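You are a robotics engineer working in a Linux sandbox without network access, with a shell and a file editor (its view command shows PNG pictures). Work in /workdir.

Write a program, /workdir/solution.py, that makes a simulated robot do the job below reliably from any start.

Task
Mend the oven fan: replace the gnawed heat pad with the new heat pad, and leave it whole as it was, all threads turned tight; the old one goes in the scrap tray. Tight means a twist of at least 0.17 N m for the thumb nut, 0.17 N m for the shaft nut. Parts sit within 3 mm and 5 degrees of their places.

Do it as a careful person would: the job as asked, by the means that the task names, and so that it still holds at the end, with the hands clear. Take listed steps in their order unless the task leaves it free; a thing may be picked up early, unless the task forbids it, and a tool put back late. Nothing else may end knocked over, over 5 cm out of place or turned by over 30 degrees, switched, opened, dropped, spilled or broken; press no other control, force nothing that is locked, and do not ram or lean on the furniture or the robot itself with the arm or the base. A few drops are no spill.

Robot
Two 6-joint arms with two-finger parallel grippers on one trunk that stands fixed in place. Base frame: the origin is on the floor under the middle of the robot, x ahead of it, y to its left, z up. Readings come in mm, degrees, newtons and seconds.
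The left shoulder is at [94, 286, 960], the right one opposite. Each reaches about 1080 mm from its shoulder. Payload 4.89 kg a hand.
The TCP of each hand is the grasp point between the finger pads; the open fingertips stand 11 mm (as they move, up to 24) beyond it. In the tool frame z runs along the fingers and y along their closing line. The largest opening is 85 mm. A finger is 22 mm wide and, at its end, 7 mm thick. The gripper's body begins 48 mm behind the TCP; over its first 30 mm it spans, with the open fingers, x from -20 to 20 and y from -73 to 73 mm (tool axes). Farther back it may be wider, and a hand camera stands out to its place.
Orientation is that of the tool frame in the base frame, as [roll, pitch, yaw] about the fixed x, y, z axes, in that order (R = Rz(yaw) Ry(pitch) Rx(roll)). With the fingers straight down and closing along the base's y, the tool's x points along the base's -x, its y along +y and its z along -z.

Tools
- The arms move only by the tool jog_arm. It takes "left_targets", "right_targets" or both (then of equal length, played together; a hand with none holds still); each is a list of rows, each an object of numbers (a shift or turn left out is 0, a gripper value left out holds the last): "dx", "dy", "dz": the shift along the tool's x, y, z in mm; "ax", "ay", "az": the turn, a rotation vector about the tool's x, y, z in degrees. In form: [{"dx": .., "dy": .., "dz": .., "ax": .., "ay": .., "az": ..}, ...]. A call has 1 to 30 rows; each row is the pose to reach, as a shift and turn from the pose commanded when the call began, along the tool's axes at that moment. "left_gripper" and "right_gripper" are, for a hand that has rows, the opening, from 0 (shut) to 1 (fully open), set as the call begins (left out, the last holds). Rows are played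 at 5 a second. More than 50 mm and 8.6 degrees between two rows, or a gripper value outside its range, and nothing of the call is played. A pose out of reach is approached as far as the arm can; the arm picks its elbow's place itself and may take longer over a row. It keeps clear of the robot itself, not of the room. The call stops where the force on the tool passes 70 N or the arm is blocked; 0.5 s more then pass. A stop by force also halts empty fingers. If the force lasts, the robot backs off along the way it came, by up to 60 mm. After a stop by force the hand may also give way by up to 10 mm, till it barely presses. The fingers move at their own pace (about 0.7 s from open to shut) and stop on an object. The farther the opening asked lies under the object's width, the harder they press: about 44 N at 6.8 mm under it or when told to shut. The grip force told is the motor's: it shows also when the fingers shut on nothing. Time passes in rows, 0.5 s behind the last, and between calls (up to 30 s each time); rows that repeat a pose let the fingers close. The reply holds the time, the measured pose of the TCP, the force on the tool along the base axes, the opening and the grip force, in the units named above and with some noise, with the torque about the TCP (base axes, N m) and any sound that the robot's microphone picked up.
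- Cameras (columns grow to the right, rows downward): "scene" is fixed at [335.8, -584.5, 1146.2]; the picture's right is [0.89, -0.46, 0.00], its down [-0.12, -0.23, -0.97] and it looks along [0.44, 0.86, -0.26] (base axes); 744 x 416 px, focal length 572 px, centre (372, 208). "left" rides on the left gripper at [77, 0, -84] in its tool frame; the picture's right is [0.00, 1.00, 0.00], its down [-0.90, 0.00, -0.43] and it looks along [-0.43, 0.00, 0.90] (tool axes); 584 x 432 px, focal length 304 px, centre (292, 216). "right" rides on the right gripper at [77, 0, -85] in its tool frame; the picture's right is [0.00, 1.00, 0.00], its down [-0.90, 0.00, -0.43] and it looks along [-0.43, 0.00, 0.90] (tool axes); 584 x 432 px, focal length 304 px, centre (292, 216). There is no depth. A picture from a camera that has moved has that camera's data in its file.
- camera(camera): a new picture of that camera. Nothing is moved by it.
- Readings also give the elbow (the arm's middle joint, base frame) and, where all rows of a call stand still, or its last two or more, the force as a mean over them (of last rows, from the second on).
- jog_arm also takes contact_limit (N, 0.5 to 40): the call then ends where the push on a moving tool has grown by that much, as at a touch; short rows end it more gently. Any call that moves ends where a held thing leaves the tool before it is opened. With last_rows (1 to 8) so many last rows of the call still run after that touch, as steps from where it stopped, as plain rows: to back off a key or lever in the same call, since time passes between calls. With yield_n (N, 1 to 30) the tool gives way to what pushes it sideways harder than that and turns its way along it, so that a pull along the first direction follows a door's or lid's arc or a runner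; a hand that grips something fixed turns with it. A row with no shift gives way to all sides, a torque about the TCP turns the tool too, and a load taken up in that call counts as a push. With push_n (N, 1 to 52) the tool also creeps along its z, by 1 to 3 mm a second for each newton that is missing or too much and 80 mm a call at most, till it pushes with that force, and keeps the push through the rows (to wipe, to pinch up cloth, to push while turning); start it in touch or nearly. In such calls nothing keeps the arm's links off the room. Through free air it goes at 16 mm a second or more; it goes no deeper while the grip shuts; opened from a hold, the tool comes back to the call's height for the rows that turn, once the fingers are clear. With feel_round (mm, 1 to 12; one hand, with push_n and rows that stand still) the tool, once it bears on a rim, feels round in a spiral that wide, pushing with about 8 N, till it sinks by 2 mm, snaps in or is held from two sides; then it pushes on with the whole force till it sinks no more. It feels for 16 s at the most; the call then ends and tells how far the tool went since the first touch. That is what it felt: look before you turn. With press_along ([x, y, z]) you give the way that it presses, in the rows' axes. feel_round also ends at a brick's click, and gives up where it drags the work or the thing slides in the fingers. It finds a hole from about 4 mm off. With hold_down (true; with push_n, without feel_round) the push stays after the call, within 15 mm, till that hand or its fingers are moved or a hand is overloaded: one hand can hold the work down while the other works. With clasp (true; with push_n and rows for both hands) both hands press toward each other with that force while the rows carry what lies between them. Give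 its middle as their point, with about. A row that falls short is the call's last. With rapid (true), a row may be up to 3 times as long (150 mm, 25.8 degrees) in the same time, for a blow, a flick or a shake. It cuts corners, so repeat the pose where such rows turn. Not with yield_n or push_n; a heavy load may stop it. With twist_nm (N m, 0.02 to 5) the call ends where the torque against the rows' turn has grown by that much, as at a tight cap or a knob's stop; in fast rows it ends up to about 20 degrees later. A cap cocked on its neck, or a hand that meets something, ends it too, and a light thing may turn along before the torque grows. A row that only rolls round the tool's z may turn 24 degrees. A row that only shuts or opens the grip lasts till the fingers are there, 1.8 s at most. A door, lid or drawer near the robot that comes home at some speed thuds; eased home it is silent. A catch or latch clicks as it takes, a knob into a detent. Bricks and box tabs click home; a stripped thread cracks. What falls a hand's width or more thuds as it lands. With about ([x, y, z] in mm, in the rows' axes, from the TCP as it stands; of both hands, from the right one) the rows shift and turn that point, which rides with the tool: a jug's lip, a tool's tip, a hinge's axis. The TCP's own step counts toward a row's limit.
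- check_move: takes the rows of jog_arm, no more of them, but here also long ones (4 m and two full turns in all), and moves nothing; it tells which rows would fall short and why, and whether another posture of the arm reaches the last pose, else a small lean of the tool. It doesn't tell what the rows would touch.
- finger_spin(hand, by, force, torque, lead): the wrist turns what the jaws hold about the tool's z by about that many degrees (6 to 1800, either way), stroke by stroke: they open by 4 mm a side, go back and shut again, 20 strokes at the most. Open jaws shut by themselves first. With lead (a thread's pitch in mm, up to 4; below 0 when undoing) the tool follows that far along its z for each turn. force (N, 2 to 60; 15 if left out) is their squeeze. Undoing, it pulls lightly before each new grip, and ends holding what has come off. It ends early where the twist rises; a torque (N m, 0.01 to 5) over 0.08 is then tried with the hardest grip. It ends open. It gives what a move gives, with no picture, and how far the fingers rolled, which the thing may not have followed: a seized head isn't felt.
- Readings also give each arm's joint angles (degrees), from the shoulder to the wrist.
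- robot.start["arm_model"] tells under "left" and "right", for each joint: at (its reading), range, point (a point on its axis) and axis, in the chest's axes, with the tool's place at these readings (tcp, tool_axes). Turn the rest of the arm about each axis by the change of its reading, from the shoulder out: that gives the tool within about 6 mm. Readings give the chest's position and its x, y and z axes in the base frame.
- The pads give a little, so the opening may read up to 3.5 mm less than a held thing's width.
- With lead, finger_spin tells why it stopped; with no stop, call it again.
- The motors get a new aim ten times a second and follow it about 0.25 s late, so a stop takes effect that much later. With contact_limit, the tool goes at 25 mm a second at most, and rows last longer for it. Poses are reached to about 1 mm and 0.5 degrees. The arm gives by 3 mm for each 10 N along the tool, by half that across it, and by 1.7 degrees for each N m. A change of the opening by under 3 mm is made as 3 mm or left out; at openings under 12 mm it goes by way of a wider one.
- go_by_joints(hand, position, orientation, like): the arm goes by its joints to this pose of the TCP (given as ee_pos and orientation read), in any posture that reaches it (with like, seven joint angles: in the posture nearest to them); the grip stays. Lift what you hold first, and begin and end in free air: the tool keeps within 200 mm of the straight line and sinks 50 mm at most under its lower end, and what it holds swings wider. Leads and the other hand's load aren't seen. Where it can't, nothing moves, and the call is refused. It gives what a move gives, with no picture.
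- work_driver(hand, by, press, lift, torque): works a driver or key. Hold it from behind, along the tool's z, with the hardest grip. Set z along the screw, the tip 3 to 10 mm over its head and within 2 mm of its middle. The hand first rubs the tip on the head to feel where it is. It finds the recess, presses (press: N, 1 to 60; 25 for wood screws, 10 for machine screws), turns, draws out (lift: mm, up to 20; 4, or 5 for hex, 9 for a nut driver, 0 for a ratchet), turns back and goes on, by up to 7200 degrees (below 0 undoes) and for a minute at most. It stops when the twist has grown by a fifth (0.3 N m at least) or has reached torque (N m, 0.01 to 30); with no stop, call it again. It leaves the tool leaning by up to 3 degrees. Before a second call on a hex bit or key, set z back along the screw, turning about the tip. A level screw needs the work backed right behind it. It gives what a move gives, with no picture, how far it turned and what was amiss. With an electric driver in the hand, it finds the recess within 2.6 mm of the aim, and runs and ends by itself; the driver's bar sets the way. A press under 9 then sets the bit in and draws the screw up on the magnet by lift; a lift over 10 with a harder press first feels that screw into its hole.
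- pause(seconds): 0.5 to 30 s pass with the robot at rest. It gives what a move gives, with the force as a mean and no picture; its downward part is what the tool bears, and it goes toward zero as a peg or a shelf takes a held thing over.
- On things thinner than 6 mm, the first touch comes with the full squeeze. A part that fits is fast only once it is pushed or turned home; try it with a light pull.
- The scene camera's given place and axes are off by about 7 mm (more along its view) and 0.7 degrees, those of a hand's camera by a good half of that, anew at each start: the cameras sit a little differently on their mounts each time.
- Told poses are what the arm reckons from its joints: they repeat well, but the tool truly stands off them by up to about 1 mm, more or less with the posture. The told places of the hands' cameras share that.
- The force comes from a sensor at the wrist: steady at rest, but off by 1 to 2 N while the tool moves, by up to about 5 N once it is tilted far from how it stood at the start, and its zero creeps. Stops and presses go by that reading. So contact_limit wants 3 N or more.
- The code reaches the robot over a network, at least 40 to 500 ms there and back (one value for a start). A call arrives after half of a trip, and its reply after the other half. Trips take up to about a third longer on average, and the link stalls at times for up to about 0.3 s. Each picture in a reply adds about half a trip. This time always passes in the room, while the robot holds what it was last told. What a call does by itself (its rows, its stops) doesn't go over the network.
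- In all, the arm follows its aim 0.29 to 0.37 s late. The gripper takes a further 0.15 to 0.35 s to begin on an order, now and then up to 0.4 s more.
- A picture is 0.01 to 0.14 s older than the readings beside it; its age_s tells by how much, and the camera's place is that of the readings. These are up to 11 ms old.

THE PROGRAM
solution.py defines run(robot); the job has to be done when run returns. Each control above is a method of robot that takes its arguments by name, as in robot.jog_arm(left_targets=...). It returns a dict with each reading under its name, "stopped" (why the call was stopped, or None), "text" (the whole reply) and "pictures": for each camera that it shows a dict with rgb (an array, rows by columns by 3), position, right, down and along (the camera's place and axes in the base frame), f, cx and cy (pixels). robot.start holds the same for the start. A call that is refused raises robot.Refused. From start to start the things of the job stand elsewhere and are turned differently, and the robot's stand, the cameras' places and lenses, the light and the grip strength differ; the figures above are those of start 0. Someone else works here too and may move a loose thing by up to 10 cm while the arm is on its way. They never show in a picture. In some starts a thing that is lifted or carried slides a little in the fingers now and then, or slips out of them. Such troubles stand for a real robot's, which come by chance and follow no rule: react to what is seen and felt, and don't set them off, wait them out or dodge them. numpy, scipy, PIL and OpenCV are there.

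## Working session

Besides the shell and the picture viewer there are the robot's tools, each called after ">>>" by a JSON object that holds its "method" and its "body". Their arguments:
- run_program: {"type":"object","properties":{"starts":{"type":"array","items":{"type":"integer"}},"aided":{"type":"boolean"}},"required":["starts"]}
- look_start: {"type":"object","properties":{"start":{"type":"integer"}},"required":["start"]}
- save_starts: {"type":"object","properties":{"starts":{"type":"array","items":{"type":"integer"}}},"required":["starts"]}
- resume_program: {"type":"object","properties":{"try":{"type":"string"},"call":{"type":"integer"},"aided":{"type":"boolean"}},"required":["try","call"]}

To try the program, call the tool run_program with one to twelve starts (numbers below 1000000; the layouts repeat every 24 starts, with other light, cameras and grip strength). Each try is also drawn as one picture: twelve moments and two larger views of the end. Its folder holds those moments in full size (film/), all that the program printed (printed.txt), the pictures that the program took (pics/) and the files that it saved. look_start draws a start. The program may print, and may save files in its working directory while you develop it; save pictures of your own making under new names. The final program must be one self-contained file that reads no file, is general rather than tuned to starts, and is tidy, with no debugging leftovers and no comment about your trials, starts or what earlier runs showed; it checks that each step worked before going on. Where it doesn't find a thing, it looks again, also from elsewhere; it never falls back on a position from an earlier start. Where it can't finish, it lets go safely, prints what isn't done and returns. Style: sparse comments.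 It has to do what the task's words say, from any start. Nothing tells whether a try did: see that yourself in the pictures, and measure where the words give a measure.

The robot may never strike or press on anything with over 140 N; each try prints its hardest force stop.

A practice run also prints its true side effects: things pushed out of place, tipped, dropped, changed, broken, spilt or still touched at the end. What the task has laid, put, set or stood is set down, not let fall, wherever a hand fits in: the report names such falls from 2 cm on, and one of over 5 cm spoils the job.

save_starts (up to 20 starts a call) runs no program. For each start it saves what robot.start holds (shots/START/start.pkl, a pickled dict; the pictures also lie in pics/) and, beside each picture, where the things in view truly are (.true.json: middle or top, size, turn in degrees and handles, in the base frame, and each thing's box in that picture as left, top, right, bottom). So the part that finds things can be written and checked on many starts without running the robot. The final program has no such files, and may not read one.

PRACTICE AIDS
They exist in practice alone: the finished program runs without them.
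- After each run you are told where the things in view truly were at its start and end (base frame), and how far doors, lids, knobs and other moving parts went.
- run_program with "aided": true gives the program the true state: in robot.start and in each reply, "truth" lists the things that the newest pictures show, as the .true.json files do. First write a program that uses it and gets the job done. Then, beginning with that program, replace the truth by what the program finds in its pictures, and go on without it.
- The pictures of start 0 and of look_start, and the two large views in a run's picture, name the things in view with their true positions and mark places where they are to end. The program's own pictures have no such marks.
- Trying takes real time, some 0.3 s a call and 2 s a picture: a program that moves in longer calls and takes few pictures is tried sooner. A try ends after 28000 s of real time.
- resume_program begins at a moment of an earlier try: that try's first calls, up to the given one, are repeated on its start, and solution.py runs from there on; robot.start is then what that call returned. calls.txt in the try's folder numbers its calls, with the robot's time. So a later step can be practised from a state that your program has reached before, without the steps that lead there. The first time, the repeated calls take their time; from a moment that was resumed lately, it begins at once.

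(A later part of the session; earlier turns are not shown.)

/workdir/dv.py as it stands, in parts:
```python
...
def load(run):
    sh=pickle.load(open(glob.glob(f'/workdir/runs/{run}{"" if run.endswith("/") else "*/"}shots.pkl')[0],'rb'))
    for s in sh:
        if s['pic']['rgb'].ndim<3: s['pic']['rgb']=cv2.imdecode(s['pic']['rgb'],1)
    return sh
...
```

View /workdir/runs/039_start37/film.png

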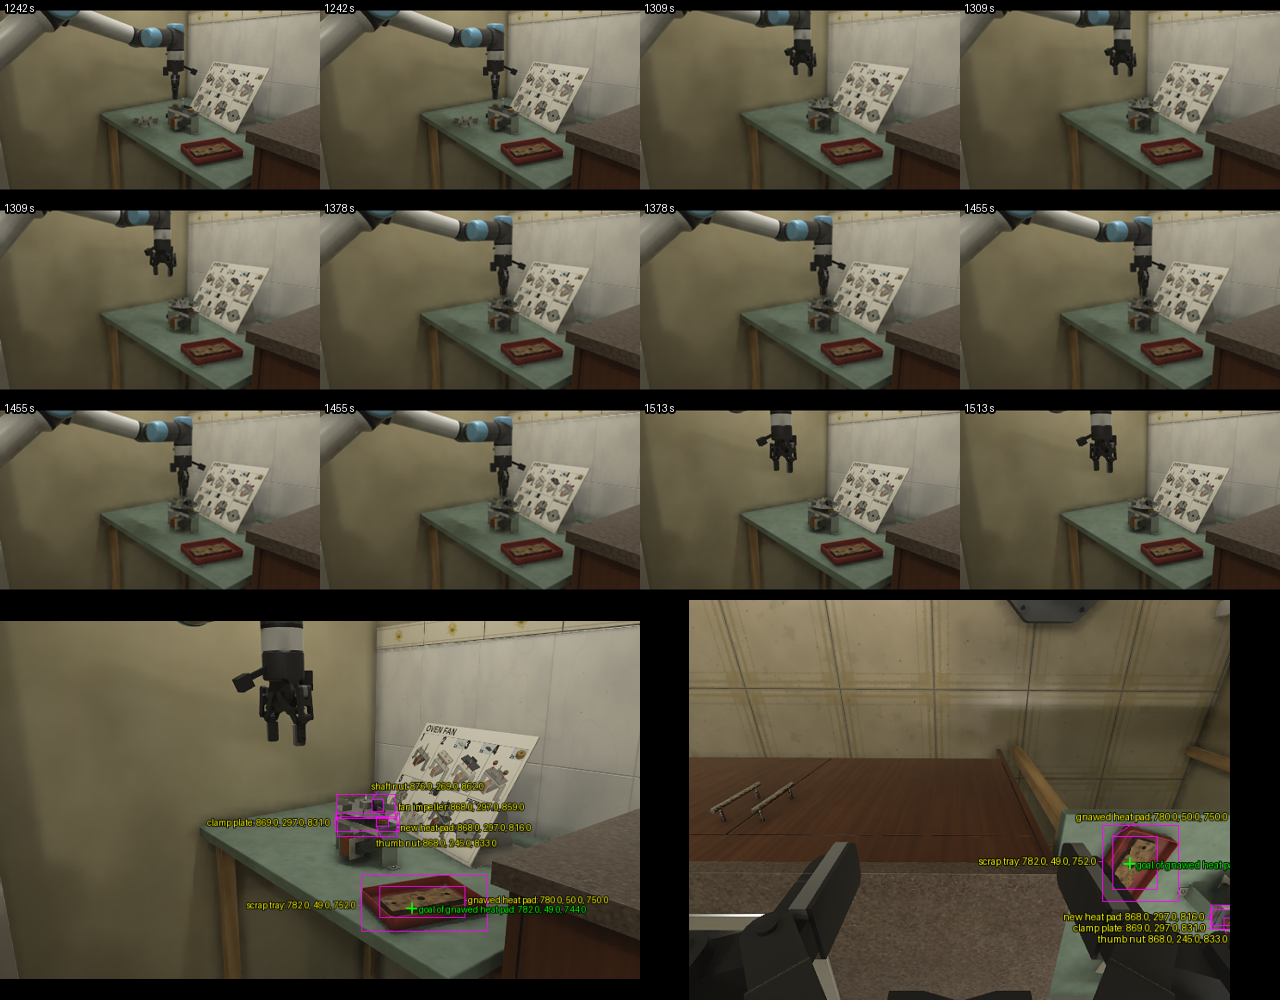

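```bash
cd /workdir && ls runs/039_start37/pics runs/036_start37/pics | grep png | tail -22 | tr '\n' ' '; ls runs/039_start37/pics | wc -l; ls runs/039_start37/pics | grep png | tr '\n' ' '; ls runs/039_start37/film; grep -n 'tighten.*->\|seat_error shaft' runs/027_start64/log.txt | cut -c1-120; python ev.py 027 | cut -c1-120;  python - <<'EOF'
import pickle
sh=pickle.load(open('/workdir/runs/027_start64/shots.pkl','rb'))
print([(i,s['tag']) for i,s in enumerate(sh)][-3:])
EOF
```

```text
536_left.png 540_left.png 544_left.png 546_left.png 548_left.png 550_left.png 552_left.png 559_left.png 561_left.png 563_left.png 565_left.png 568_left.png 570_left.png 572_left.png 574_left.png 576_left.png 578_left.png 580_left.png 583_left.png 635_left.png 637_left.png 638_left.png 4
637_left.png 638_left.png 00_1242s.png
01_1242s.png
02_1309s.png
03_1309s.png
04_1309s.png
05_1378s.png
06_1378s.png
07_1455s.png
08_1455s.png
09_1455s.png
10_1513s.png
11_1513s.png
129:  735.6 #320      tighten thumb nut-52 -> True felt [-0.5   0.58]
145:  879.4 #384      tighten thumb nut+52 -> True felt [0.1  0.86]
173: 1043.4 #459      tighten shaft nut -> True felt [-0.56  0.62]
174: 1044.8 #461    seat_error shaft nut -> (0.42 0.23 0.00) T[818.0, 347.0, 877.0] y125.0 t0 z[868.0, 887.0]
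027_start51 peaks 0.31/5 0.04/17 0.05/17 0.04/17 0.33/7 0.33/6
     #468 >> stopped in row 4 (right hand): the held thing left the tool; the commanded pose is now the measured one [89
     #469 pick RAISED Slipped('the impeller slipped out of the fingers')
     #469 refit RAISED Slipped('the impeller slipped out of the fingers')
027_start62 peaks 0.35/7 0.35/2 0.33/2
     #337 >> the left tool went since the first touch: [1.4, 0.1, -0.3] | stopped in row 2 (left hand): it sank and bear
     #397 slide impeller [-0.  -0.1 -2.9  0.2  0.1  0.2]  t0  t0
027_start64 peaks 0.36/7 0.37/5 0.46/1
     #268 >> the left tool went since the first touch: [1.7, 0.0, -0.3] | stopped in row 2 (left hand): it sank and bear
027_start65 peaks 0.40/6 0.31/3 0.35/1
     #83 >> stopped in row 7 (left hand): the held thing left the tool; the commanded pose is now the measured one [764
     #84 set_down RAISED Slipped('the impeller slipped out of the fingers')
     #84 park RAISED Slipped('the impeller slipped out of the fingers')
     #84 remove RAISED Slipped('the impeller slipped out of the fingers')
     #244 slide new pad [ 0.2  0.6 -4.1 -6.1  0.   0. ]  t3  t4
     #343 >> the left tool went since the first touch: [-2.2, 0.5, -7.1] | stopped in row 2 (left hand): it sank and bea
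027_start66 peaks 0.29/1 0.43/1 0.46/4
     #268 >> the left tool went since the first touch: [-0.3, 0.0, -1.1] [866.7, 195.0, 858.5] [4.2, -1.1, 8.9] [-0.08, 
027_start67 peaks 0.30/5 0.34/1 0.43/1
     #321 seat_error thumb nut-52 -> (0.39 1.82 0.00)
     #381 seat_error thumb nut+52 -> (0.40 1.83 0.00)
     #400 moved shaft nut 63
[(78, '#409'), (79, '#412'), (80, '#461')]
```

```bash
cd /workdir && ls && cat build.sh && wc -l src/*.py final_v1.py && cat src/e_job.py
```

```text
__pycache__
a.txt
b.txt
base.py
base9.txt
build.sh
cal0.py
col.py
dv.py
endpics.py
ev.py
exp1.py
exp2.py
final_v1.py
imp38.npy
inl0.png
inl3.png
inl6.png
inl9.png
lg.sh
m.png
m2.png
m2.py
meas.py
mkresume.py
mont.py
new9.txt
pics
reg23.txt
reg23_old.txt
runs
sheet.py
sheet_left0.png
sheet_left1.png
sheet_right0.png
sheet_right1.png
sheet_scene0.png
sheet_scene1.png
shots
sm.py
solution.py
src
src_bak_ctx5
src_bak_ctx6
src_v1
start0
sub.py
t1.py
t10.py
t11.py
t12.py
t13.py
t14.py
t15.py
t16.py
t17.py
t18.py
t19.py
t2.py
t20.py
t21.py
t22.py
t23.py
t24.py
t25.py
t26.py
t27.py
t3.py
t4.py
t5.py
t6.py
t7.py
t8.py
t9.py
#!/bin/bash
cd /workdir; cat src/[a-e]_*.py > solution.py
if [ "$1" != final ]; then cat src/z_dev.py >> solution.py; fi
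if [ "$1" == inject ]; then cat src/y_inject.py >> solution.py; fi
python -m py_compile solution.py && wc -l solution.py
   222 src/a_geometry.py
   193 src/b_parts.py
   319 src/c_vision.py
   156 src/d_arm.py
   191 src/d_scene.py
   679 src/e_job.py
    25 src/x_drag.py
    23 src/x_flip.py
    21 src/x_torque.py
    28 src/y_inject.py
   101 src/z_dev.py
  1760 final_v1.py
  3718 total


# The job

TIGHT, TIGHT_ENOUGH = 0.28, 0.22


class Job:
    def __init__(self, robot):
        self.arms = [Arm(robot, 'left'), Arm(robot, 'right')]
        self.scene = Scene()
        self.held = None        # the part in the hand,
        self.grasp = None       # and how it is held

    # Moving about

    def near_fan(self, ahead, aside, height, swing=0.0, lean=0.0):
        """A tool pose, given along and across the arm's bearing to the fan."""
        facing = frame(*self.scene.fan[:3, 3], self.arm.bearing(self.scene.fan))
        return self.arm.within_reach(facing @ pointing_down(ahead, aside, height, swing, lean))

    def clear_height(self, tool, width):
        """The height from which on the hand at this place is clear of everything."""
        balls, bench = self.arm.balls(tool, width), self.scene.bench
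        if self.held:
            balls = np.vstack([balls, dots(apply(self.load_at(tool), self.held.shape.samples[::3, :3]))])
        for height in bench + np.arange(230, 49, -10):
            lifted = balls + (0, 0, height - tool[2, 3], 0)
            if self.scene.gap(lifted) < 11 or underside(lifted) < bench + 25:
                break
        return height + 10

    def wall_gap(self, tool):
        """How far the forearm is from where a wall may stand: outside the box round the bench and the robot."""
        free = np.vstack([self.scene.outline] + [arm.base[:2] for arm in self.arms])
        offsets = (free - self.arm.wrist(tool)[0][:2]) @ self.scene.fan[:2, :2]
        return 20 + min(*offsets.max(0), *-offsets.min(0))

    def off_wall(self, tool, gap, most):
        """The pose moved toward the fan till the forearm keeps that gap."""
        inward = (self.scene.fan - tool)[:3, 3] * (1, 1, 0)
        for by in range(0, most + 1, 5):
            moved = self.arm.slid(tool, inward * by / max(norm(inward), most))
            if self.wall_gap(moved) >= gap:
                break
        return moved

    def cleared(self, tool):
        """The pose moved, if need be, to where the hand and the forearm are clear."""
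        tool = self.off_wall(tool, 80, 120)
        return self.arm.within_reach(raised(tool, max(0, self.clear_height(tool, FULL_OPENING) - tool[2, 3])))

    def route(self, goal, width):
        """Poses up, across and down to the goal. A load is turned at the end that is away from the fan."""
        arm = self.arm
        stops = [arm.aim, goal]
        if self.held and abs(arm.swing(goal) - arm.swing(arm.aim)) > 30:
            near, far = sorted(stops, key=lambda pose: apart(pose, self.scene.fan))
            stops.insert(1, arm.within_reach(arm.slid(near, (far - near)[:3, 3])))
        corners, gap = [arm.aim], min(65, self.wall_gap(arm.aim), self.wall_gap(goal)) - 1
        for start, end in zip(stops, stops[1:]):
            straight = [start] + arm.path(start, end, 10)
            poses = [self.off_wall(pose, gap, 250) for pose in straight]
            heights = np.array([max(self.clear_height(pose, width), pose[2, 3]) for pose in poses])
            tops, bends = ridge(heights), ridge(np.array(list(map(apart, straight, poses))))
            corners += [arm.within_reach(raised(poses[i], np.interp(i, tops, heights[tops]) - poses[i][2, 3]))
                        for i in sorted({*tops, *bends})]
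        if self.held:
            corners.insert(1, corners[1])
        return [pose for start, end in zip(corners, corners[1:] + [goal])
                for pose in arm.path(start, end, 28 if self.held else 40)]

    def travel(self, goal, width=None):
        arm = self.arm
        route = [arm.aim] + self.route(goal, max(arm.width, width or 0))
        arrived = arm.follow(route[1:], width)
        self.check_grip()
        if not arrived:
            reason, reached = arm.stopped, np.argmin([norm(step_between(arm.tool, pose)) for pose in route])
            arm.follow(route[:reached + 1][::-1][:6])
            raise Blocked(f'the arm was stopped on its way ({reason})')

    def clearance(self, tool, grasp, but=None):
        """The room round the hand at this pose and on its way there. No finger may reach over the tray's wall."""
        scene = self.scene
        shut, wide = (self.arm.balls(tool, width) for width in (grasp.width, grasp.opening))
        swept = np.vstack([wide - np.r_[by * tool[:3, 2], 0] for by in (0, 20, 45, 75)])
        gap = min(scene.gap(swept, but), scene.gaps(shut, but).min() + 3)
        if not scene.is_in_tray(tool[:3, 3]):
            gap = min(gap, TRAY.distance(apply(inverse(scene.tray.pose), wide[:, :3])).min())
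        return gap

    def strain(self, tool, grasp, but=None):
        """How ill the hand fits in at this pose."""
        arm, scene = self.arm, self.scene
        swing = arm.swing(tool)
        if abs(swing) > MAX_SWING or arm.stretch(tool) > MAX_STRETCH:
            return np.inf
        gap = self.clearance(tool, grasp, but)
        sunk = scene.bench + 1.2 - min(underside(arm.balls(tool, width)) for width in (grasp.width, grasp.opening))
        walled = np.interp(self.wall_gap(tool), (45, 70, 150), (100, 20, 0))
        folded = -tool[:3, 2] @ arm.wrist(tool)[1] - 0.65
        turn = abs(swing - arm.swing(arm.aim)) if self.held else 0
        return (8 * max(0, sunk) + 3 * max(0, 6 - gap) + max(0, 25 - gap) / 4
                + walled + 250 * max(0, folded) + abs(swing) / 60 + turn / 40)

    # Seeing

    def look(self):
        view = self.arm.look()
        if self.held:
            view.cover(self.held.shape, self.load_at(view.tool))
        self.scene.chart(view)
        return view

    def look_from(self, tools):
        views = []
        for tool in tools:
            with suppress(Blocked):
                self.travel(tool, None if self.held else FULL_OPENING)
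            views.append(self.look())
        return views

    def ring(self, centre, height, swings):
        """Views of a place from several sides."""
        facing = frame(*centre[:2, 3], self.scene.bench, self.arm.bearing(centre))
        return self.look_from(self.cleared(facing @ frame(yaw=swing) @ pointing_down(-60, 0, height))
                              for swing in swings)

    def search(self, part):
        """Look for the part where it was last, then round the fan, and make sure of it from close by."""
        scene = self.scene
        places = [self.near_fan(ahead, aside, 0) for ahead, aside in ((0, 0), (-50, -190), (-50, 190), (-50, -330))]
        for place in places if part.pose is None else [part.pose] + places:
            if on_plan(scene.inland, place[None, :3, 3]) > 0:
                views = self.ring(place, 230, (-120, 0, 120))
                scene.recheck(views, part)
                if scene.identify(views, part, place):
                    views = self.ring(part.pose, max(130, part.pose[2, 3] - scene.bench + 100), (135, 45, -45, -135))
                    if scene.identify(views, part, part.pose):
                        return
        raise Unfinished(f'the {part.name} is not to be seen')

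    def find_fan(self):
        for lean, yaw, rise in ((22, 0, 0), (22, 30, 0), (22, -30, 0), (8, 0, 40), (32, 15, 40), (32, -15, 40)):
            for arm in self.arms:
                arm.move(pointing_down(*raised(arm.home, rise)[:3, 3], yaw, lean), FULL_OPENING, 40)
                rotor, support = spot_rotor(arm.look())
                if support > 0.6 and self.confirm_fan(rotor):
                    return
        raise Unfinished('the fan is not to be seen')

    def confirm_fan(self, rotor):
        scene = self.scene
        self.arm, idle = sorted(self.arms, key=lambda arm: arm.stretch(pointing_down(*rotor[:3, 3])))
        idle.move(pointing_down(450, idle.side * 340, 1180), step=40)
        scene.fan = raised(rotor, -scene.impeller.level)
        self.arm.move(self.near_fan(-100, 0, 270, 0, 10), FULL_OPENING, 40)
        view = self.arm.look()
        rotor, support = spot_rotor(view)
        if support > 0.55:
            scene.fan = raised(rotor, -scene.impeller.level)
            self.calibrate([view], rotor)
        return support > 0.55

    def calibrate(self, views, rotor):
        """Find the fan's place and the camera's true mount together, from views all round the impeller."""
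        arm, scene = self.arm, self.scene
        for place in ((-30, 0, 200, 0, 25), (-50, 30, 205, -60), (-20, 0, 210, -115), (-30, 0, 200, -70, 20),
                      (-5, 0, 200, 0), (-30, 0, 200, 70, 20), (-20, 0, 210, 115), (-110, 0, 280, 60)):
            if not arm.move(self.near_fan(*place), step=40):
                raise Unfinished(f'the arm was stopped over the fan ({arm.stopped})')
            views.append(arm.look())
        for reach in (14, 3):
            rotor, support, arm.mount = fit(views, ROTOR, rotor, LEVEL, reach, calibrate=True)
        if support < 0.5:
            raise Unfinished('the fan could not be measured')
        for view in views:
            view.cover(ROTOR, rotor)
        clamp = raised(rotor, scene.plate.level - scene.impeller.level)
        clamp = fit(views, CLAMP, best_turn(views, CLAMP, clamp, 180), (0, 0, 0, 0, 0, 10))[0]
        fan = raised(clamp, -scene.plate.level)
        scene.set_fan(min(fan, fan @ frame(yaw=180), key=lambda pose: pose[0, 1]), rotor)
        for view in views:
            view.set_mount(arm.mount)
            scene.chart(view, under_things=True)

    def measure_studs(self):
        """With the impeller off, the line of the thumb nuts and the side of the coil show."""
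        scene = self.scene
        views = self.look_from(self.near_fan(0, 0, 185, swing) for swing in (-80, 0, 80))
        clamp, support, _ = fit(views, CLAMP, scene.seat(scene.plate), FLAT)
        if support < 0.4 or apart(clamp, scene.fan) > 4:
            raise Unfinished('the thumb nuts could not be measured')

        def bench_at_coil(fan):
            points = apply(fan, 0.8 * COIL.rim + COIL.middle + (0, 9, 0))[None]
            return sum(read(view.coloured('bench'), view.project(points)).sum() for view in views)

        fan = frame(*(scene.fan + clamp)[:2, 3] / 2, scene.bench, yaw_of(clamp))
        scene.set_fan(min(fan, fan @ frame(yaw=180), key=bench_at_coil), scene.seat(scene.impeller))

    def seat_error(self, part):
        """How far off its seat the part is seen to be, as (aside, up, turned)."""
        views, seat = [self.look()], self.scene.seat(part)
        if part.is_nut:
            start = best_of(views, part.shape, [raised(seat, by) for by in range(-2, 15)])
            pose, support, _ = fit(views, part.shape, start, (0, 0.5, 5, 0, 0, 0), 3)
        else:
            pose, support, _ = fit(views, part.shape, seat, (5, 5, 5, 5, 5, 5))
        if support < 0.35 or colour_share(views, part, pose) < 0.5:
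            return np.inf, np.inf, np.inf
        error = step_between(seat, pose)
        return norm(error[:2]), abs(error[2]), norm(error[3:])

    def is_seated(self, part):
        """Judged from where the hand is and, in case of doubt, from all round."""
        limits, seat = (2.8, 2.4, 3.5), self.scene.seat(part)
        if np.less(self.seat_error(part), limits).all():
            return True
        self.search(part)
        turn = 0 if part.is_nut else np.hypot(tilt_of(part.pose), wrap(yaw_of(part.pose) - yaw_of(seat), 180))
        return np.less((apart(part.pose, seat), abs(part.pose - seat)[2, 3], turn), limits).all()

    # Holding

    def load_at(self, tool):
        return tool @ inverse(self.grasp.tool)

    def tool_for(self, pose, headroom=30):
        return self.arm.within_reach(pose @ self.grasp.tool, headroom, inverse(self.grasp.tool)[2, 3])

    def strain_at(self, pose):
        tool = self.tool_for(pose)
        return self.strain(tool, self.grasp) + 2 * tilt_of(self.load_at(tool))

    def holds_squarely(self):
        return lean_of(self.grasp.tool) < (12 if self.held.is_nut else 18)

    def take(self, part, pose, width):
        self.held, self.grasp = part, Grasp(inverse(pose) @ self.arm.tool, width, width + (8 if part.is_nut else 14))
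        part.pose, part.fitted = None, False

    def release(self):
        part, self.held = self.held, None
        pose = self.load_at(self.arm.tool)
        part.pose = frame(*pose[:3, 3], yaw_of(pose))
        self.arm.grip(self.grasp.opening)

    def check_grip(self):
        part = self.held
        if part and (self.arm.width < self.grasp.width - 6 or 'left the tool' in self.arm.stopped):
            self.release()
            raise Slipped(f'the {part.name} slipped out of the fingers')

    def check_hold(self):
        """See whether the part has slid in the fingers, and where it is now."""
        self.check_grip()
        view, shape = self.arm.look(), self.held.shape
        believed = self.load_at(view.tool)
        if self.held.is_nut:
            slid, slack, least = [raised(believed, -z) for z in range(-4, 11)], (0, 0, 3, 0, 0, 0), 3.5
        else:
            pivot = view.tool @ frame(z=fingertip(view.width) - 8)
            slid = [pivot @ frame(x, 0, z, pitch=pitch) @ inverse(pivot) @ believed
                    for x, z, pitch in product((0, -3, 3, -6, 6), (0, -3, 3, 6), range(-24, 25, 4))]
            slack, least = (8, 8, 8, 8, 8, 8), 1.5
        fits = [fit([view], shape, start, slack, 4)[:2] for start in (believed, best_of([view], shape, slid, 2.5))]
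        pose, support = max(fits, key=lambda result: result[1])
        points = shape.edges(apply(inverse(pose), view.camera[:3, 3]))[0]
        moved = norm(view.project(apply(pose, points)) - view.project(apply(believed, points)), axis=1).mean()
        if support > 0.3 and moved > least:
            self.grasp.tool = inverse(pose) @ view.tool
        return moved > least

    # Picking up

    def choose_grasp(self, part, bound_for, failed):
        arm = self.arm
< truncated lines 374-447 >
...), on_plan(scene.inland, points)).sum()

        way, shut = max(at_height(circle(36), 0), key=room), Grasp(None, 0, 0)
        tips = [(abs(x) / 8, pointing_down(*apply(part.pose, part.shape.middle + (x, 0, 0)), yaw))
                for x, yaw in product((0, -30, 30), range(0, 360, 30))]
        tool = cheapest([(cost, arm.within_reach(backed(tip, fingertip(0)), 40, fingertip(0))) for cost, tip in tips],
                        lambda tool: self.strain(tool, shut, part) + self.strain(shifted(tool, way), shut, part), 200)
        if tool is not None:
            self.travel(raised(tool, 40), 0)
            if arm.feel_to(raised(tool, -3), 4, 20) < 20:
                arm.move(shifted(arm.aim, way), step=3, push_n=7)
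            arm.rise(40)
            self.search(part)

    def pick(self, part, bound_for):
        arm, failed = self.arm, []
        for attempt in range(10):
            pose, grasp = part.pose, self.choose_grasp(part, bound_for, failed)
            low = part.is_slab and abs(pose[2, 2]) > 0.8 and part.shape.lowest(pose) < self.scene.bench + 20
            grab = self.grab if grasp.lined_up is None else self.pry_up
            try:
                if low and attempt < 6 and (len(failed) > 1 or self.clearance(pose @ grasp.tool, grasp, part) < 0):
                    failed = failed[2:]
                    self.drag_clear(part)
                    continue
                if self.approach(part, grasp) and grab(part, grasp):
                    return
            except Blocked:
                failed.append(pose @ grasp.tool)
                continue
            arm.grip(grasp.opening)
            arm.back_off(max(0, 75 + (arm.aim - pose @ grasp.tool)[:3, 3] @ arm.aim[:3, 2]))
            if not self.scene.locate(self.look(), part) or abs(step_between(pose, part.pose)).max() < 3:
                failed.append(pose @ grasp.tool)
                self.search(part)
        raise Unfinished(f'the {part.name} could not be picked up')

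    def fetch(self, part, bound_for=None):
        if part.is_nut and self.scene.is_on_pin(part) and tilt_of(part.pose) < 15:
            self.unscrew(part)
        else:
            self.pick(part, bound_for)

    # Setting down

    def choose_spot(self, part, failed):
        """A bare place for the held part, near its seat and away from the bench's edges, the more so if it rolls."""
        arm, scene, grasp = self.arm, self.scene, self.grasp
        stood = attitude(part.shape, grasp.tool, grasp.width)
        stood = np.eye(4) if stood is None else stood
        room = depth_in(tidied(scene.bare, 5, 3) & ~scene.taken(8))
        grid = np.mgrid[-390:391:15, -390:391:15].reshape(2, -1).T
        places = at_height(grid + scene.seat(part)[:2, 3], scene.bench)
        brink = np.maximum(0, 120 - on_plan(scene.inland, places))
        costs = norm(grid, axis=1) + 5 * np.maximum(0, 120 - scene.leeway(places)) + brink
        if not part.is_slab:
            costs += 2 * brink + np.maximum(0, grid @ scene.front[:2])
        options = []
        for yaw in yaw_of(self.load_at(arm.tool)) + np.arange(0, 360, 30):
            spare = np.min([on_plan(room, places + frame(yaw=yaw)[:3, 0] * x) - radius for x, radius in part.room], 0)
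            total = costs / 12 + np.maximum(0, 15 - spare) / 3 + 2 * np.maximum(0, -spare)
            options += [(total[i], (places[i], yaw)) for i in np.flatnonzero(spare > -10)]

        def trouble(spot):
            tool = frame(*spot[0], spot[1]) @ stood @ grasp.tool
            if arm.stretch(raised(tool, 70)) > MAX_STRETCH:
                return np.inf
            return self.strain(tool, grasp) + 60 * likeness(tool, failed)

        spot = cheapest(options, trouble, 160)
        if spot is None:
            raise Unfinished(f'there is no room to put the {part.name} down')
        return frame(*spot[0], spot[1]) @ stood

    def set_down(self, pose):
        """Returns whether the held part came to rest at the pose's height; if so it is let go and looked at."""
        arm, part = self.arm, self.held
        self.travel(self.tool_for(raised(pose, 38), 0))
        self.check_hold()
        tool = self.tool_for(pose)
        tool = raised(tool, part.shape.lowest(pose) - part.shape.lowest(self.load_at(tool)))
        arm.move(raised(tool, 22), step=15)
        short = arm.feel_to(raised(tool, -6), 4, 14) - 6
        self.check_grip()
        if short > 7:
            arm.rise(30)
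            return False
        self.release()
        part.pose[2, 3] = pose[2, 3]
        arm.back_off(60)
        if tilt_of(pose) > 8 or not self.scene.locate(self.look(), part):
            self.search(part)
        return True

    def park(self, part):
        failed = []
        for _ in range(5):
            spot = self.choose_spot(part, failed)
            with suppress(Blocked):
                if self.set_down(spot):
                    return
                self.ring(self.arm.tool, 230, (-60, 60))
            failed.append(spot @ self.grasp.tool)
        raise Unfinished(f'the {part.name} could not be put down')

    def lay_in_tray(self, part):
        """Returns whether the held part was set down in the tray."""
        scene, tray = self.scene, self.scene.tray

        def trouble(place):
            return self.strain_at(tray.pose @ place)

        places = [(np.hypot(x, y) / 10, frame(x, y, 4, yaw)) for x, y, yaw in product((0, -8, 8), (0, -8, 8), (0, 180))]
        place = cheapest(places, trouble, np.inf)
        if place is None:
            return False
        # From right above, the part would hide the tray.
        beside = min((tray.pose @ place @ frame(0, y, 100) for y in (-90, 90)), key=partial(apart, self.arm.aim))
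        self.travel(self.cleared(beside @ self.grasp.tool))
        if not scene.locate(self.look(), tray):
            return False
        place = cheapest(places, trouble, np.inf)
        return place is not None and self.set_down(tray.pose @ place)

    def slip_over(self, part):
        """Lower the held part over its pins and let it go there. Returns whether it went down."""
        arm = self.arm
        rest = raised(self.scene.seat(part), THREAD * part.is_nut)
        turns = range(0, 360, 15) if part.is_nut else (0, 180) if part is self.scene.new_pad else (0,)
        rest = cheapest([(0, rest @ frame(yaw=yaw)) for yaw in turns],
                        lambda pose: self.strain_at(raised(pose, 10)), np.inf)
        if rest is None:
            return False
        lift = self.scene.bench + part.guide + 11 - rest[2, 3]
        for attempt in range(3):
            self.travel(raised(self.tool_for(rest, lift), lift))
            if self.check_hold():
                arm.move(raised(self.tool_for(rest, lift), lift))
            tool = self.tool_for(rest, lift)
            short = arm.feel_to(raised(tool, -4), 5, 18 if part.is_nut else 12) - 4
            self.check_grip()
            if short > 3 and (part.is_nut or attempt):
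                arm.jog([np.zeros(6)] * 2, push_n=8, feel_round=4 + attempt, press_along=list(-UP @ arm.aim[:3, :3]))
                self.check_grip()
            if arm.tool[2, 3] < tool[2, 3] + 3:
                self.release()
                return True
            arm.rise(tool[2, 3] + lift - arm.tool[2, 3], 8)
        return False

    # Threads

    def stroke_ends(self, nut):
        """The swings between which a nut is turned; at both, open fingers clear the plate's flanges."""
        swings = np.arange(-164, 165, 2)
        if nut.offset:
            across = self.arm.bearing(self.scene.seat(nut)) + swings - yaw_of(self.scene.fan)
            swings = swings[abs(wrap(across, 180)) > 50]
        return [swings[abs(swings - end).argmin()] for end in (-150, 150)]

    def turning_pose(self, nut, rise, swing):
        """A hand that has to lean holds the nut higher, to clear the plate and the shaft."""
        seat = frame(*nut.felt) @ self.scene.seat(nut)
        tool = pointing_down(*seat[:3, 3], self.arm.bearing(seat) + swing)
        tool = self.arm.within_reach(raised(tool, nut.grip + fingertip(nut.width)), 20, fingertip(nut.width) - 6)
        return raised(tool, max(rise, 0.45 * lean_of(tool)) + lean_of(tool) / 4)

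    def grip_nut(self, nut):
        self.arm.grip(nut.width - 12)
        if abs(self.arm.width - nut.width) > 4:
            self.arm.grip(nut.width + 15)
            raise Slipped(f'the {nut.name} is not between the fingers')

    def loosen_grip(self, nut):
        self.arm.grip(nut.width + 8)

    def turn_nut(self, nut, *stroke, **options):
        """One stroke. The pin pulls the hand toward its true place, which is noted."""
        self.arm.roll(*stroke, **options)
        nut.felt = np.clip(nut.felt + 0.6 * (self.arm.tool - self.arm.aim)[:2, 3], -3, 3)

    def lifts_freely(self):
        arm, start, low = self.arm, self.arm.aim, self.arm.tool[2, 3]
        arm.follow([raised(start, 3)] * 3)
        if arm.tool[2, 3] > low + 0.7 and arm.rise(6, 2, contact_limit=10):
            return True
        arm.move(start)
        return False

    def unscrew(self, nut):
        arm, (start, end) = self.arm, self.stroke_ends(nut)
        advance, rise = PITCH * (end - start) / 360, np.clip((nut.pose - self.scene.seat(nut))[2, 3], 0, THREAD)
        tool = self.turning_pose(nut, rise, start)
        self.travel(backed(tool, 26), nut.width + 10)
        if arm.feel_to(tool, 5, 8, -tool[:3, 2]) > 2.5:
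            raise Unfinished(f'the fingers do not get round the {nut.name}')
        for _ in range(round(2 * THREAD / advance)):
            self.grip_nut(nut)
            self.turn_nut(nut, end - start, min(advance, THREAD - rise))
            rise = min(rise + advance, THREAD)
            if rise > THREAD - 1.5 and self.lifts_freely():
                pose = frame(*backed(arm.tool, -nut.grip - fingertip(nut.width))[:3, 3], yaw_of(arm.tool))
                self.take(nut, fit([arm.look()], nut.shape, pose, (0.05, 0.5, 5, 0, 0, 0))[0], nut.width)
                return
            self.loosen_grip(nut)
            arm.hop_to(self.turning_pose(nut, rise, start))
        raise Unfinished(f'the {nut.name} does not come off')

    def tighten(self, nut):
        """Turn on in small steps while reading the twist. Returns whether it became tight."""
        arm, idle = self.arm, self.arm.moment
        self.grip_nut(nut)
        total = most = 0.0
        while total < 130 and most < TIGHT:
            angle = np.clip((TIGHT - arm.moment + idle) / 0.03, 3, 8)
            arm.jog([(0, 0, 0, 0, 0, angle)] * 3)
            total, most = total + angle, max(most, arm.moment - idle)
        self.loosen_grip(nut)
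        return most >= TIGHT_ENOUGH

    def screw_down(self, nut):
        """Turn the nut, which lies on its thread, till it is tight."""
        arm, (end, start) = self.arm, self.stroke_ends(nut)
        advance, rise, resisted, nut.felt = PITCH * (start - end) / 360, THREAD, False, (0, 0)
        arm.move(self.turning_pose(nut, rise, arm.swing(arm.aim)), step=5)
        for _ in range(round(4 * THREAD / advance)):
            arm.hop_to(self.turning_pose(nut, rise, start))
            if not resisted:
                self.grip_nut(nut)
                arm.jog([(0, 0, 1, 0, 0, 0)])
                self.turn_nut(nut, end - start, -min(advance, rise), 23 if rise > 1.5 else 11, twist_nm=0.1)
                resisted, rise = arm.stopped, max(rise - advance, 0)
                self.loosen_grip(nut)
            elif self.tighten(nut):
                return
            else:
                resisted = False
        raise Unfinished(f'the {nut.name} does not get tight')

    # Steps

    def survey(self):
        self.find_fan()
        views = self.look_from(self.near_fan(*place) for place in ((-110, 140, 260), (-110, 0, 260), (-130, -180, 260)))
        for part in (self.scene.tray, self.scene.new_pad):
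            if not self.scene.identify(views, part, self.scene.fan):
                self.search(part)
        self.scene.chart(views[-1], under_things=True)

    def remove(self, part):
        if not self.scene.stands_on_bench(part):
            self.fetch(part)
            self.park(part)
        return self.scene.stands_on_bench(part)

    def scrap(self, part):
        scene = self.scene
        self.fetch(part)
        if not (self.holds_squarely() and self.lay_in_tray(part)):
            self.park(part)
        if not scene.locate(self.look(), scene.tray):
            self.search(scene.tray)
        return tilt_of(part.pose) < 5 and scene.is_in_tray(apply(part.pose, part.shape.corners))

    def refit(self, part):
        seat = self.scene.seat(part)
        self.fetch(part, None if part is self.scene.new_pad else seat)
        if not (self.holds_squarely() and self.slip_over(part)):
            return False
        if part.is_nut:
            self.screw_down(part)
        self.arm.back_off(35 if part.is_nut else 45, 15)
        if self.is_seated(part):
            part.pose, part.fitted = seat, True
        return part.fitted

    def persist(self, step, part):
        """Try a step till it has worked. In between, the part is put down or looked for."""
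        for _ in range(10):
            try:
                with suppress(Blocked):
                    if step(part):
                        return
                if self.held:
                    self.park(part)
            except Slipped:
                self.search(part)
        raise Unfinished(f'all tries with the {part.name} failed')

    def steps(self):
        scene = self.scene
        stack = [scene.plate, *scene.thumb_nuts, scene.impeller, scene.shaft_nut]
        steps = [('find the fan, the new pad and the tray', self.survey)]
        for part in stack[::-1]:
            steps.append((f'take off the {part.name}', partial(self.persist, self.remove, part)))
            if part is scene.impeller:
                steps.append(('measure the studs', self.measure_studs))
        steps.append(('put the gnawed pad in the tray', partial(self.persist, self.scrap, scene.old_pad)))
        for part in [scene.new_pad] + stack:
            steps.append((f'fit the {part.name}', partial(self.persist, self.refit, part)))
        return steps

    def withdraw(self):
        if self.held:
            self.park(self.held)
        if self.scene.inland is not None:
            self.arm.grip(self.arm.width + 8)
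            self.arm.back_off(40)
            self.travel(self.near_fan(-200, 0, 280), FULL_OPENING)


def run(robot):
    job = Job(robot)
    steps = job.steps()
    try:
        while steps:
            steps[0][1]()
            steps.pop(0)
    except (Unfinished, Slipped, robot.Refused) as reason:
        print(f'Stopped: {reason}. Not done: {"; ".join(name for name, _ in steps)}.')
    try:
        job.withdraw()
    except (Unfinished, Slipped, robot.Refused) as reason:
        print(f'The hand could not be cleared: {reason}.')
    if not steps:
        print('The heat pad is replaced and the fan is whole again.')
```

```bash
cd /workdir && sed -n 268,352p src/e_job.py; cat src/x_torque.py; cat mkresume.py
```

```text
            slack, least = (8, 8, 8, 8, 8, 8), 1.5
        fits = [fit([view], shape, start, slack, 4)[:2] for start in (believed, best_of([view], shape, slid, 2.5))]
        pose, support = max(fits, key=lambda result: result[1])
        points = shape.edges(apply(inverse(pose), view.camera[:3, 3]))[0]
        moved = norm(view.project(apply(pose, points)) - view.project(apply(believed, points)), axis=1).mean()
        if support > 0.3 and moved > least:
            self.grasp.tool = inverse(pose) @ view.tool
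        return moved > least

    # Picking up

    def choose_grasp(self, part, bound_for, failed):
        arm = self.arm

        def reaching(grasp):
            """The tool's pose, leaned as far as is needed here and where the part is bound for."""
            tool, about = grasp.tool, fingertip(grasp.width) - 6
            if bound_for is not None and lean_of(tool) < 20:
                tool = inverse(bound_for) @ arm.within_reach(bound_for @ tool, 30, about)
            return arm.within_reach(part.pose @ tool, 20, about)

        def trouble(grasp):
            if bound_for is not None and lean_of(grasp.tool) < 20:
                if abs(arm.swing(bound_for @ grasp.tool)) > MAX_SWING - 10:
                    return np.inf
            tool = reaching(grasp)
            lean = norm(step_between(part.pose @ grasp.tool, tool)[3:])
            return self.strain(tool, grasp, part) + lean + 20 * likeness(tool, failed)

        leans = [lean_of(part.pose @ grasp.tool) for _, grasp in part.grasps]
        grasp = cheapest([(cost + lean / 6, grasp) for (cost, grasp), lean in zip(part.grasps, leans)
                          if lean < MAX_LEAN], trouble, 160)
        if grasp is None:
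            raise Unfinished(f'the {part.name} lies where the hand does not fit')
        return replace(grasp, tool=inverse(part.pose) @ reaching(grasp))

    def approach(self, part, grasp):
        """Bring the open fingers round the part, looking on the way. Returns whether all was as expected."""
        play = 2.5 if grasp.lined_up is None else 6
        for distance, tolerance in ((75, 25), (24, 5), (0, 5)):
            expected = part.pose
            goal = self.arm.within_reach(backed(expected @ grasp.tool, distance))
            if distance == 75:
                self.travel(goal, grasp.opening)
            elif self.arm.feel_to(goal, 4, 12 * (distance == 0), -goal[:3, 2]) > play:
                return False
            if not self.scene.may_be_there(self.look(), part):
                return False
            if abs(step_between(expected, part.pose)).max() > tolerance:
                return False
        return True

    def grab(self, part, grasp):
        """Shut the fingers and draw the part out. Returns whether it came along."""
        arm, start = self.arm, self.arm.aim
        arm.grip(grasp.width - 12)
        if not -4 < arm.width - grasp.width < 2.2:
            return False
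        on_pin = self.scene.is_on_pin(part)
        pose = fit([arm.look()], part.shape, part.pose, part.slack, 8)[0]
        self.take(part, pose, grasp.width)
        if on_pin:
            free = arm.rise(max(5, self.scene.bench + part.guide + 3 - pose[2, 3]), 5, contact_limit=15)
        else:
            free = arm.back_off(20, 5, contact_limit=15)
        self.check_grip()
        if not free:
            arm.feel_to(start, 15, 3)
            self.release()
        return free

    def pry_up(self, part, grasp):
        """Pinch the impeller's rim. As the hand rises, the disc swings into line with the fingers."""
        arm = self.arm
        arm.grip(0)
        if arm.rise(80, 3, contact_limit=20) and arm.width < 4:
            self.take(part, arm.tool @ inverse(grasp.lined_up), grasp.width)
        return self.held is part

    def drag_clear(self, part):
        """Press on a slab that lies too close to something, and slide it to where it has more room."""
        arm, scene = self.arm, self.scene
        outline = apply(part.pose, part.shape.rim + part.shape.middle)

        def room(way):

def _probe(self, nut):
    arm = self.arm
    tool = self.turning_pose(nut, 0, self.stroke_ends(nut)[0] + 20)
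    self.travel(backed(tool, 26), nut.width + 10)
    arm.feel_to(tool, 5, 8, -tool[:3, 2])
    idle = arm.moment
    self.grip_nut(nut)
    seen = []
    for _ in range(22):
        arm.jog([(0, 0, 0, 0, 0, -1.5)] * 3)
        seen.append(round(arm.moment - idle, 2))
    print(nut.name, nut.offset, 'undoing twist:', seen)
    self.loosen_grip(nut)
    arm.back_off(35)
def _steps(self):
    _steps1(self)
    nuts = [self.scene.shaft_nut]
    return [('look', self.look)] + [('probe', partial(_probe, self, nut)) for nut in nuts]
_steps1 = Job.steps
Job.steps = _steps
# usage: mkresume.py RUN VIEW PARTINDEX FIRSTSTEP LASTSTEP -> appends a harness that restores the scene at that view
from t9 import *
import base64, zlib
run,i,pi,a,b=sys.argv[1],*map(int,sys.argv[2:6])
sh=load(run+'/'); sc=scene_at(sh,i,1)
log=open(f'runs/{run}/log.txt').read()
blades=float(re.findall(r'blades (\S+)',log)[-1])
state=dict(fan=sh[i]['fan'].tolist(),mount=sh[i]['mount'].tolist(),poses=[None if p.pose is None else p.pose.tolist() for p in sc.parts],
  fitted=[bool(p.fitted) for p in sc.parts],blades=blades,
  maps=[base64.b64encode(zlib.compress(np.packbits(m).tobytes())).decode() for m in (sc.bare,sc.top)])
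open('solution.py','a').write(f'''
_STATE = {state!r}
import base64, zlib
_steps0 = Job.steps
def _steps(self):
    sc = self.scene
    sc.fan, sc.blades = np.array(_STATE['fan']), _STATE['blades']
    self.arm = self.arms[int(sc.fan[1, 3] < 0)]; self.arm.mount = np.array(_STATE['mount'])
    for p, q, f in zip(sc.parts, _STATE['poses'], _STATE['fitted']): p.pose, p.fitted = (None if q is None else np.array(q)), f
    sc.bare, sc.top = [np.unpackbits(np.frombuffer(zlib.decompress(base64.b64decode(m)), np.uint8)).reshape(sc.bare.shape) > 0 for m in _STATE['maps']]
    part = sc.parts[{pi}]; part.fitted = False
    def again():
        self.look(); self.search(part)
    return [('again', again)] + _steps0(self)[{a}:{b}]
Job.steps = _steps
''')
```

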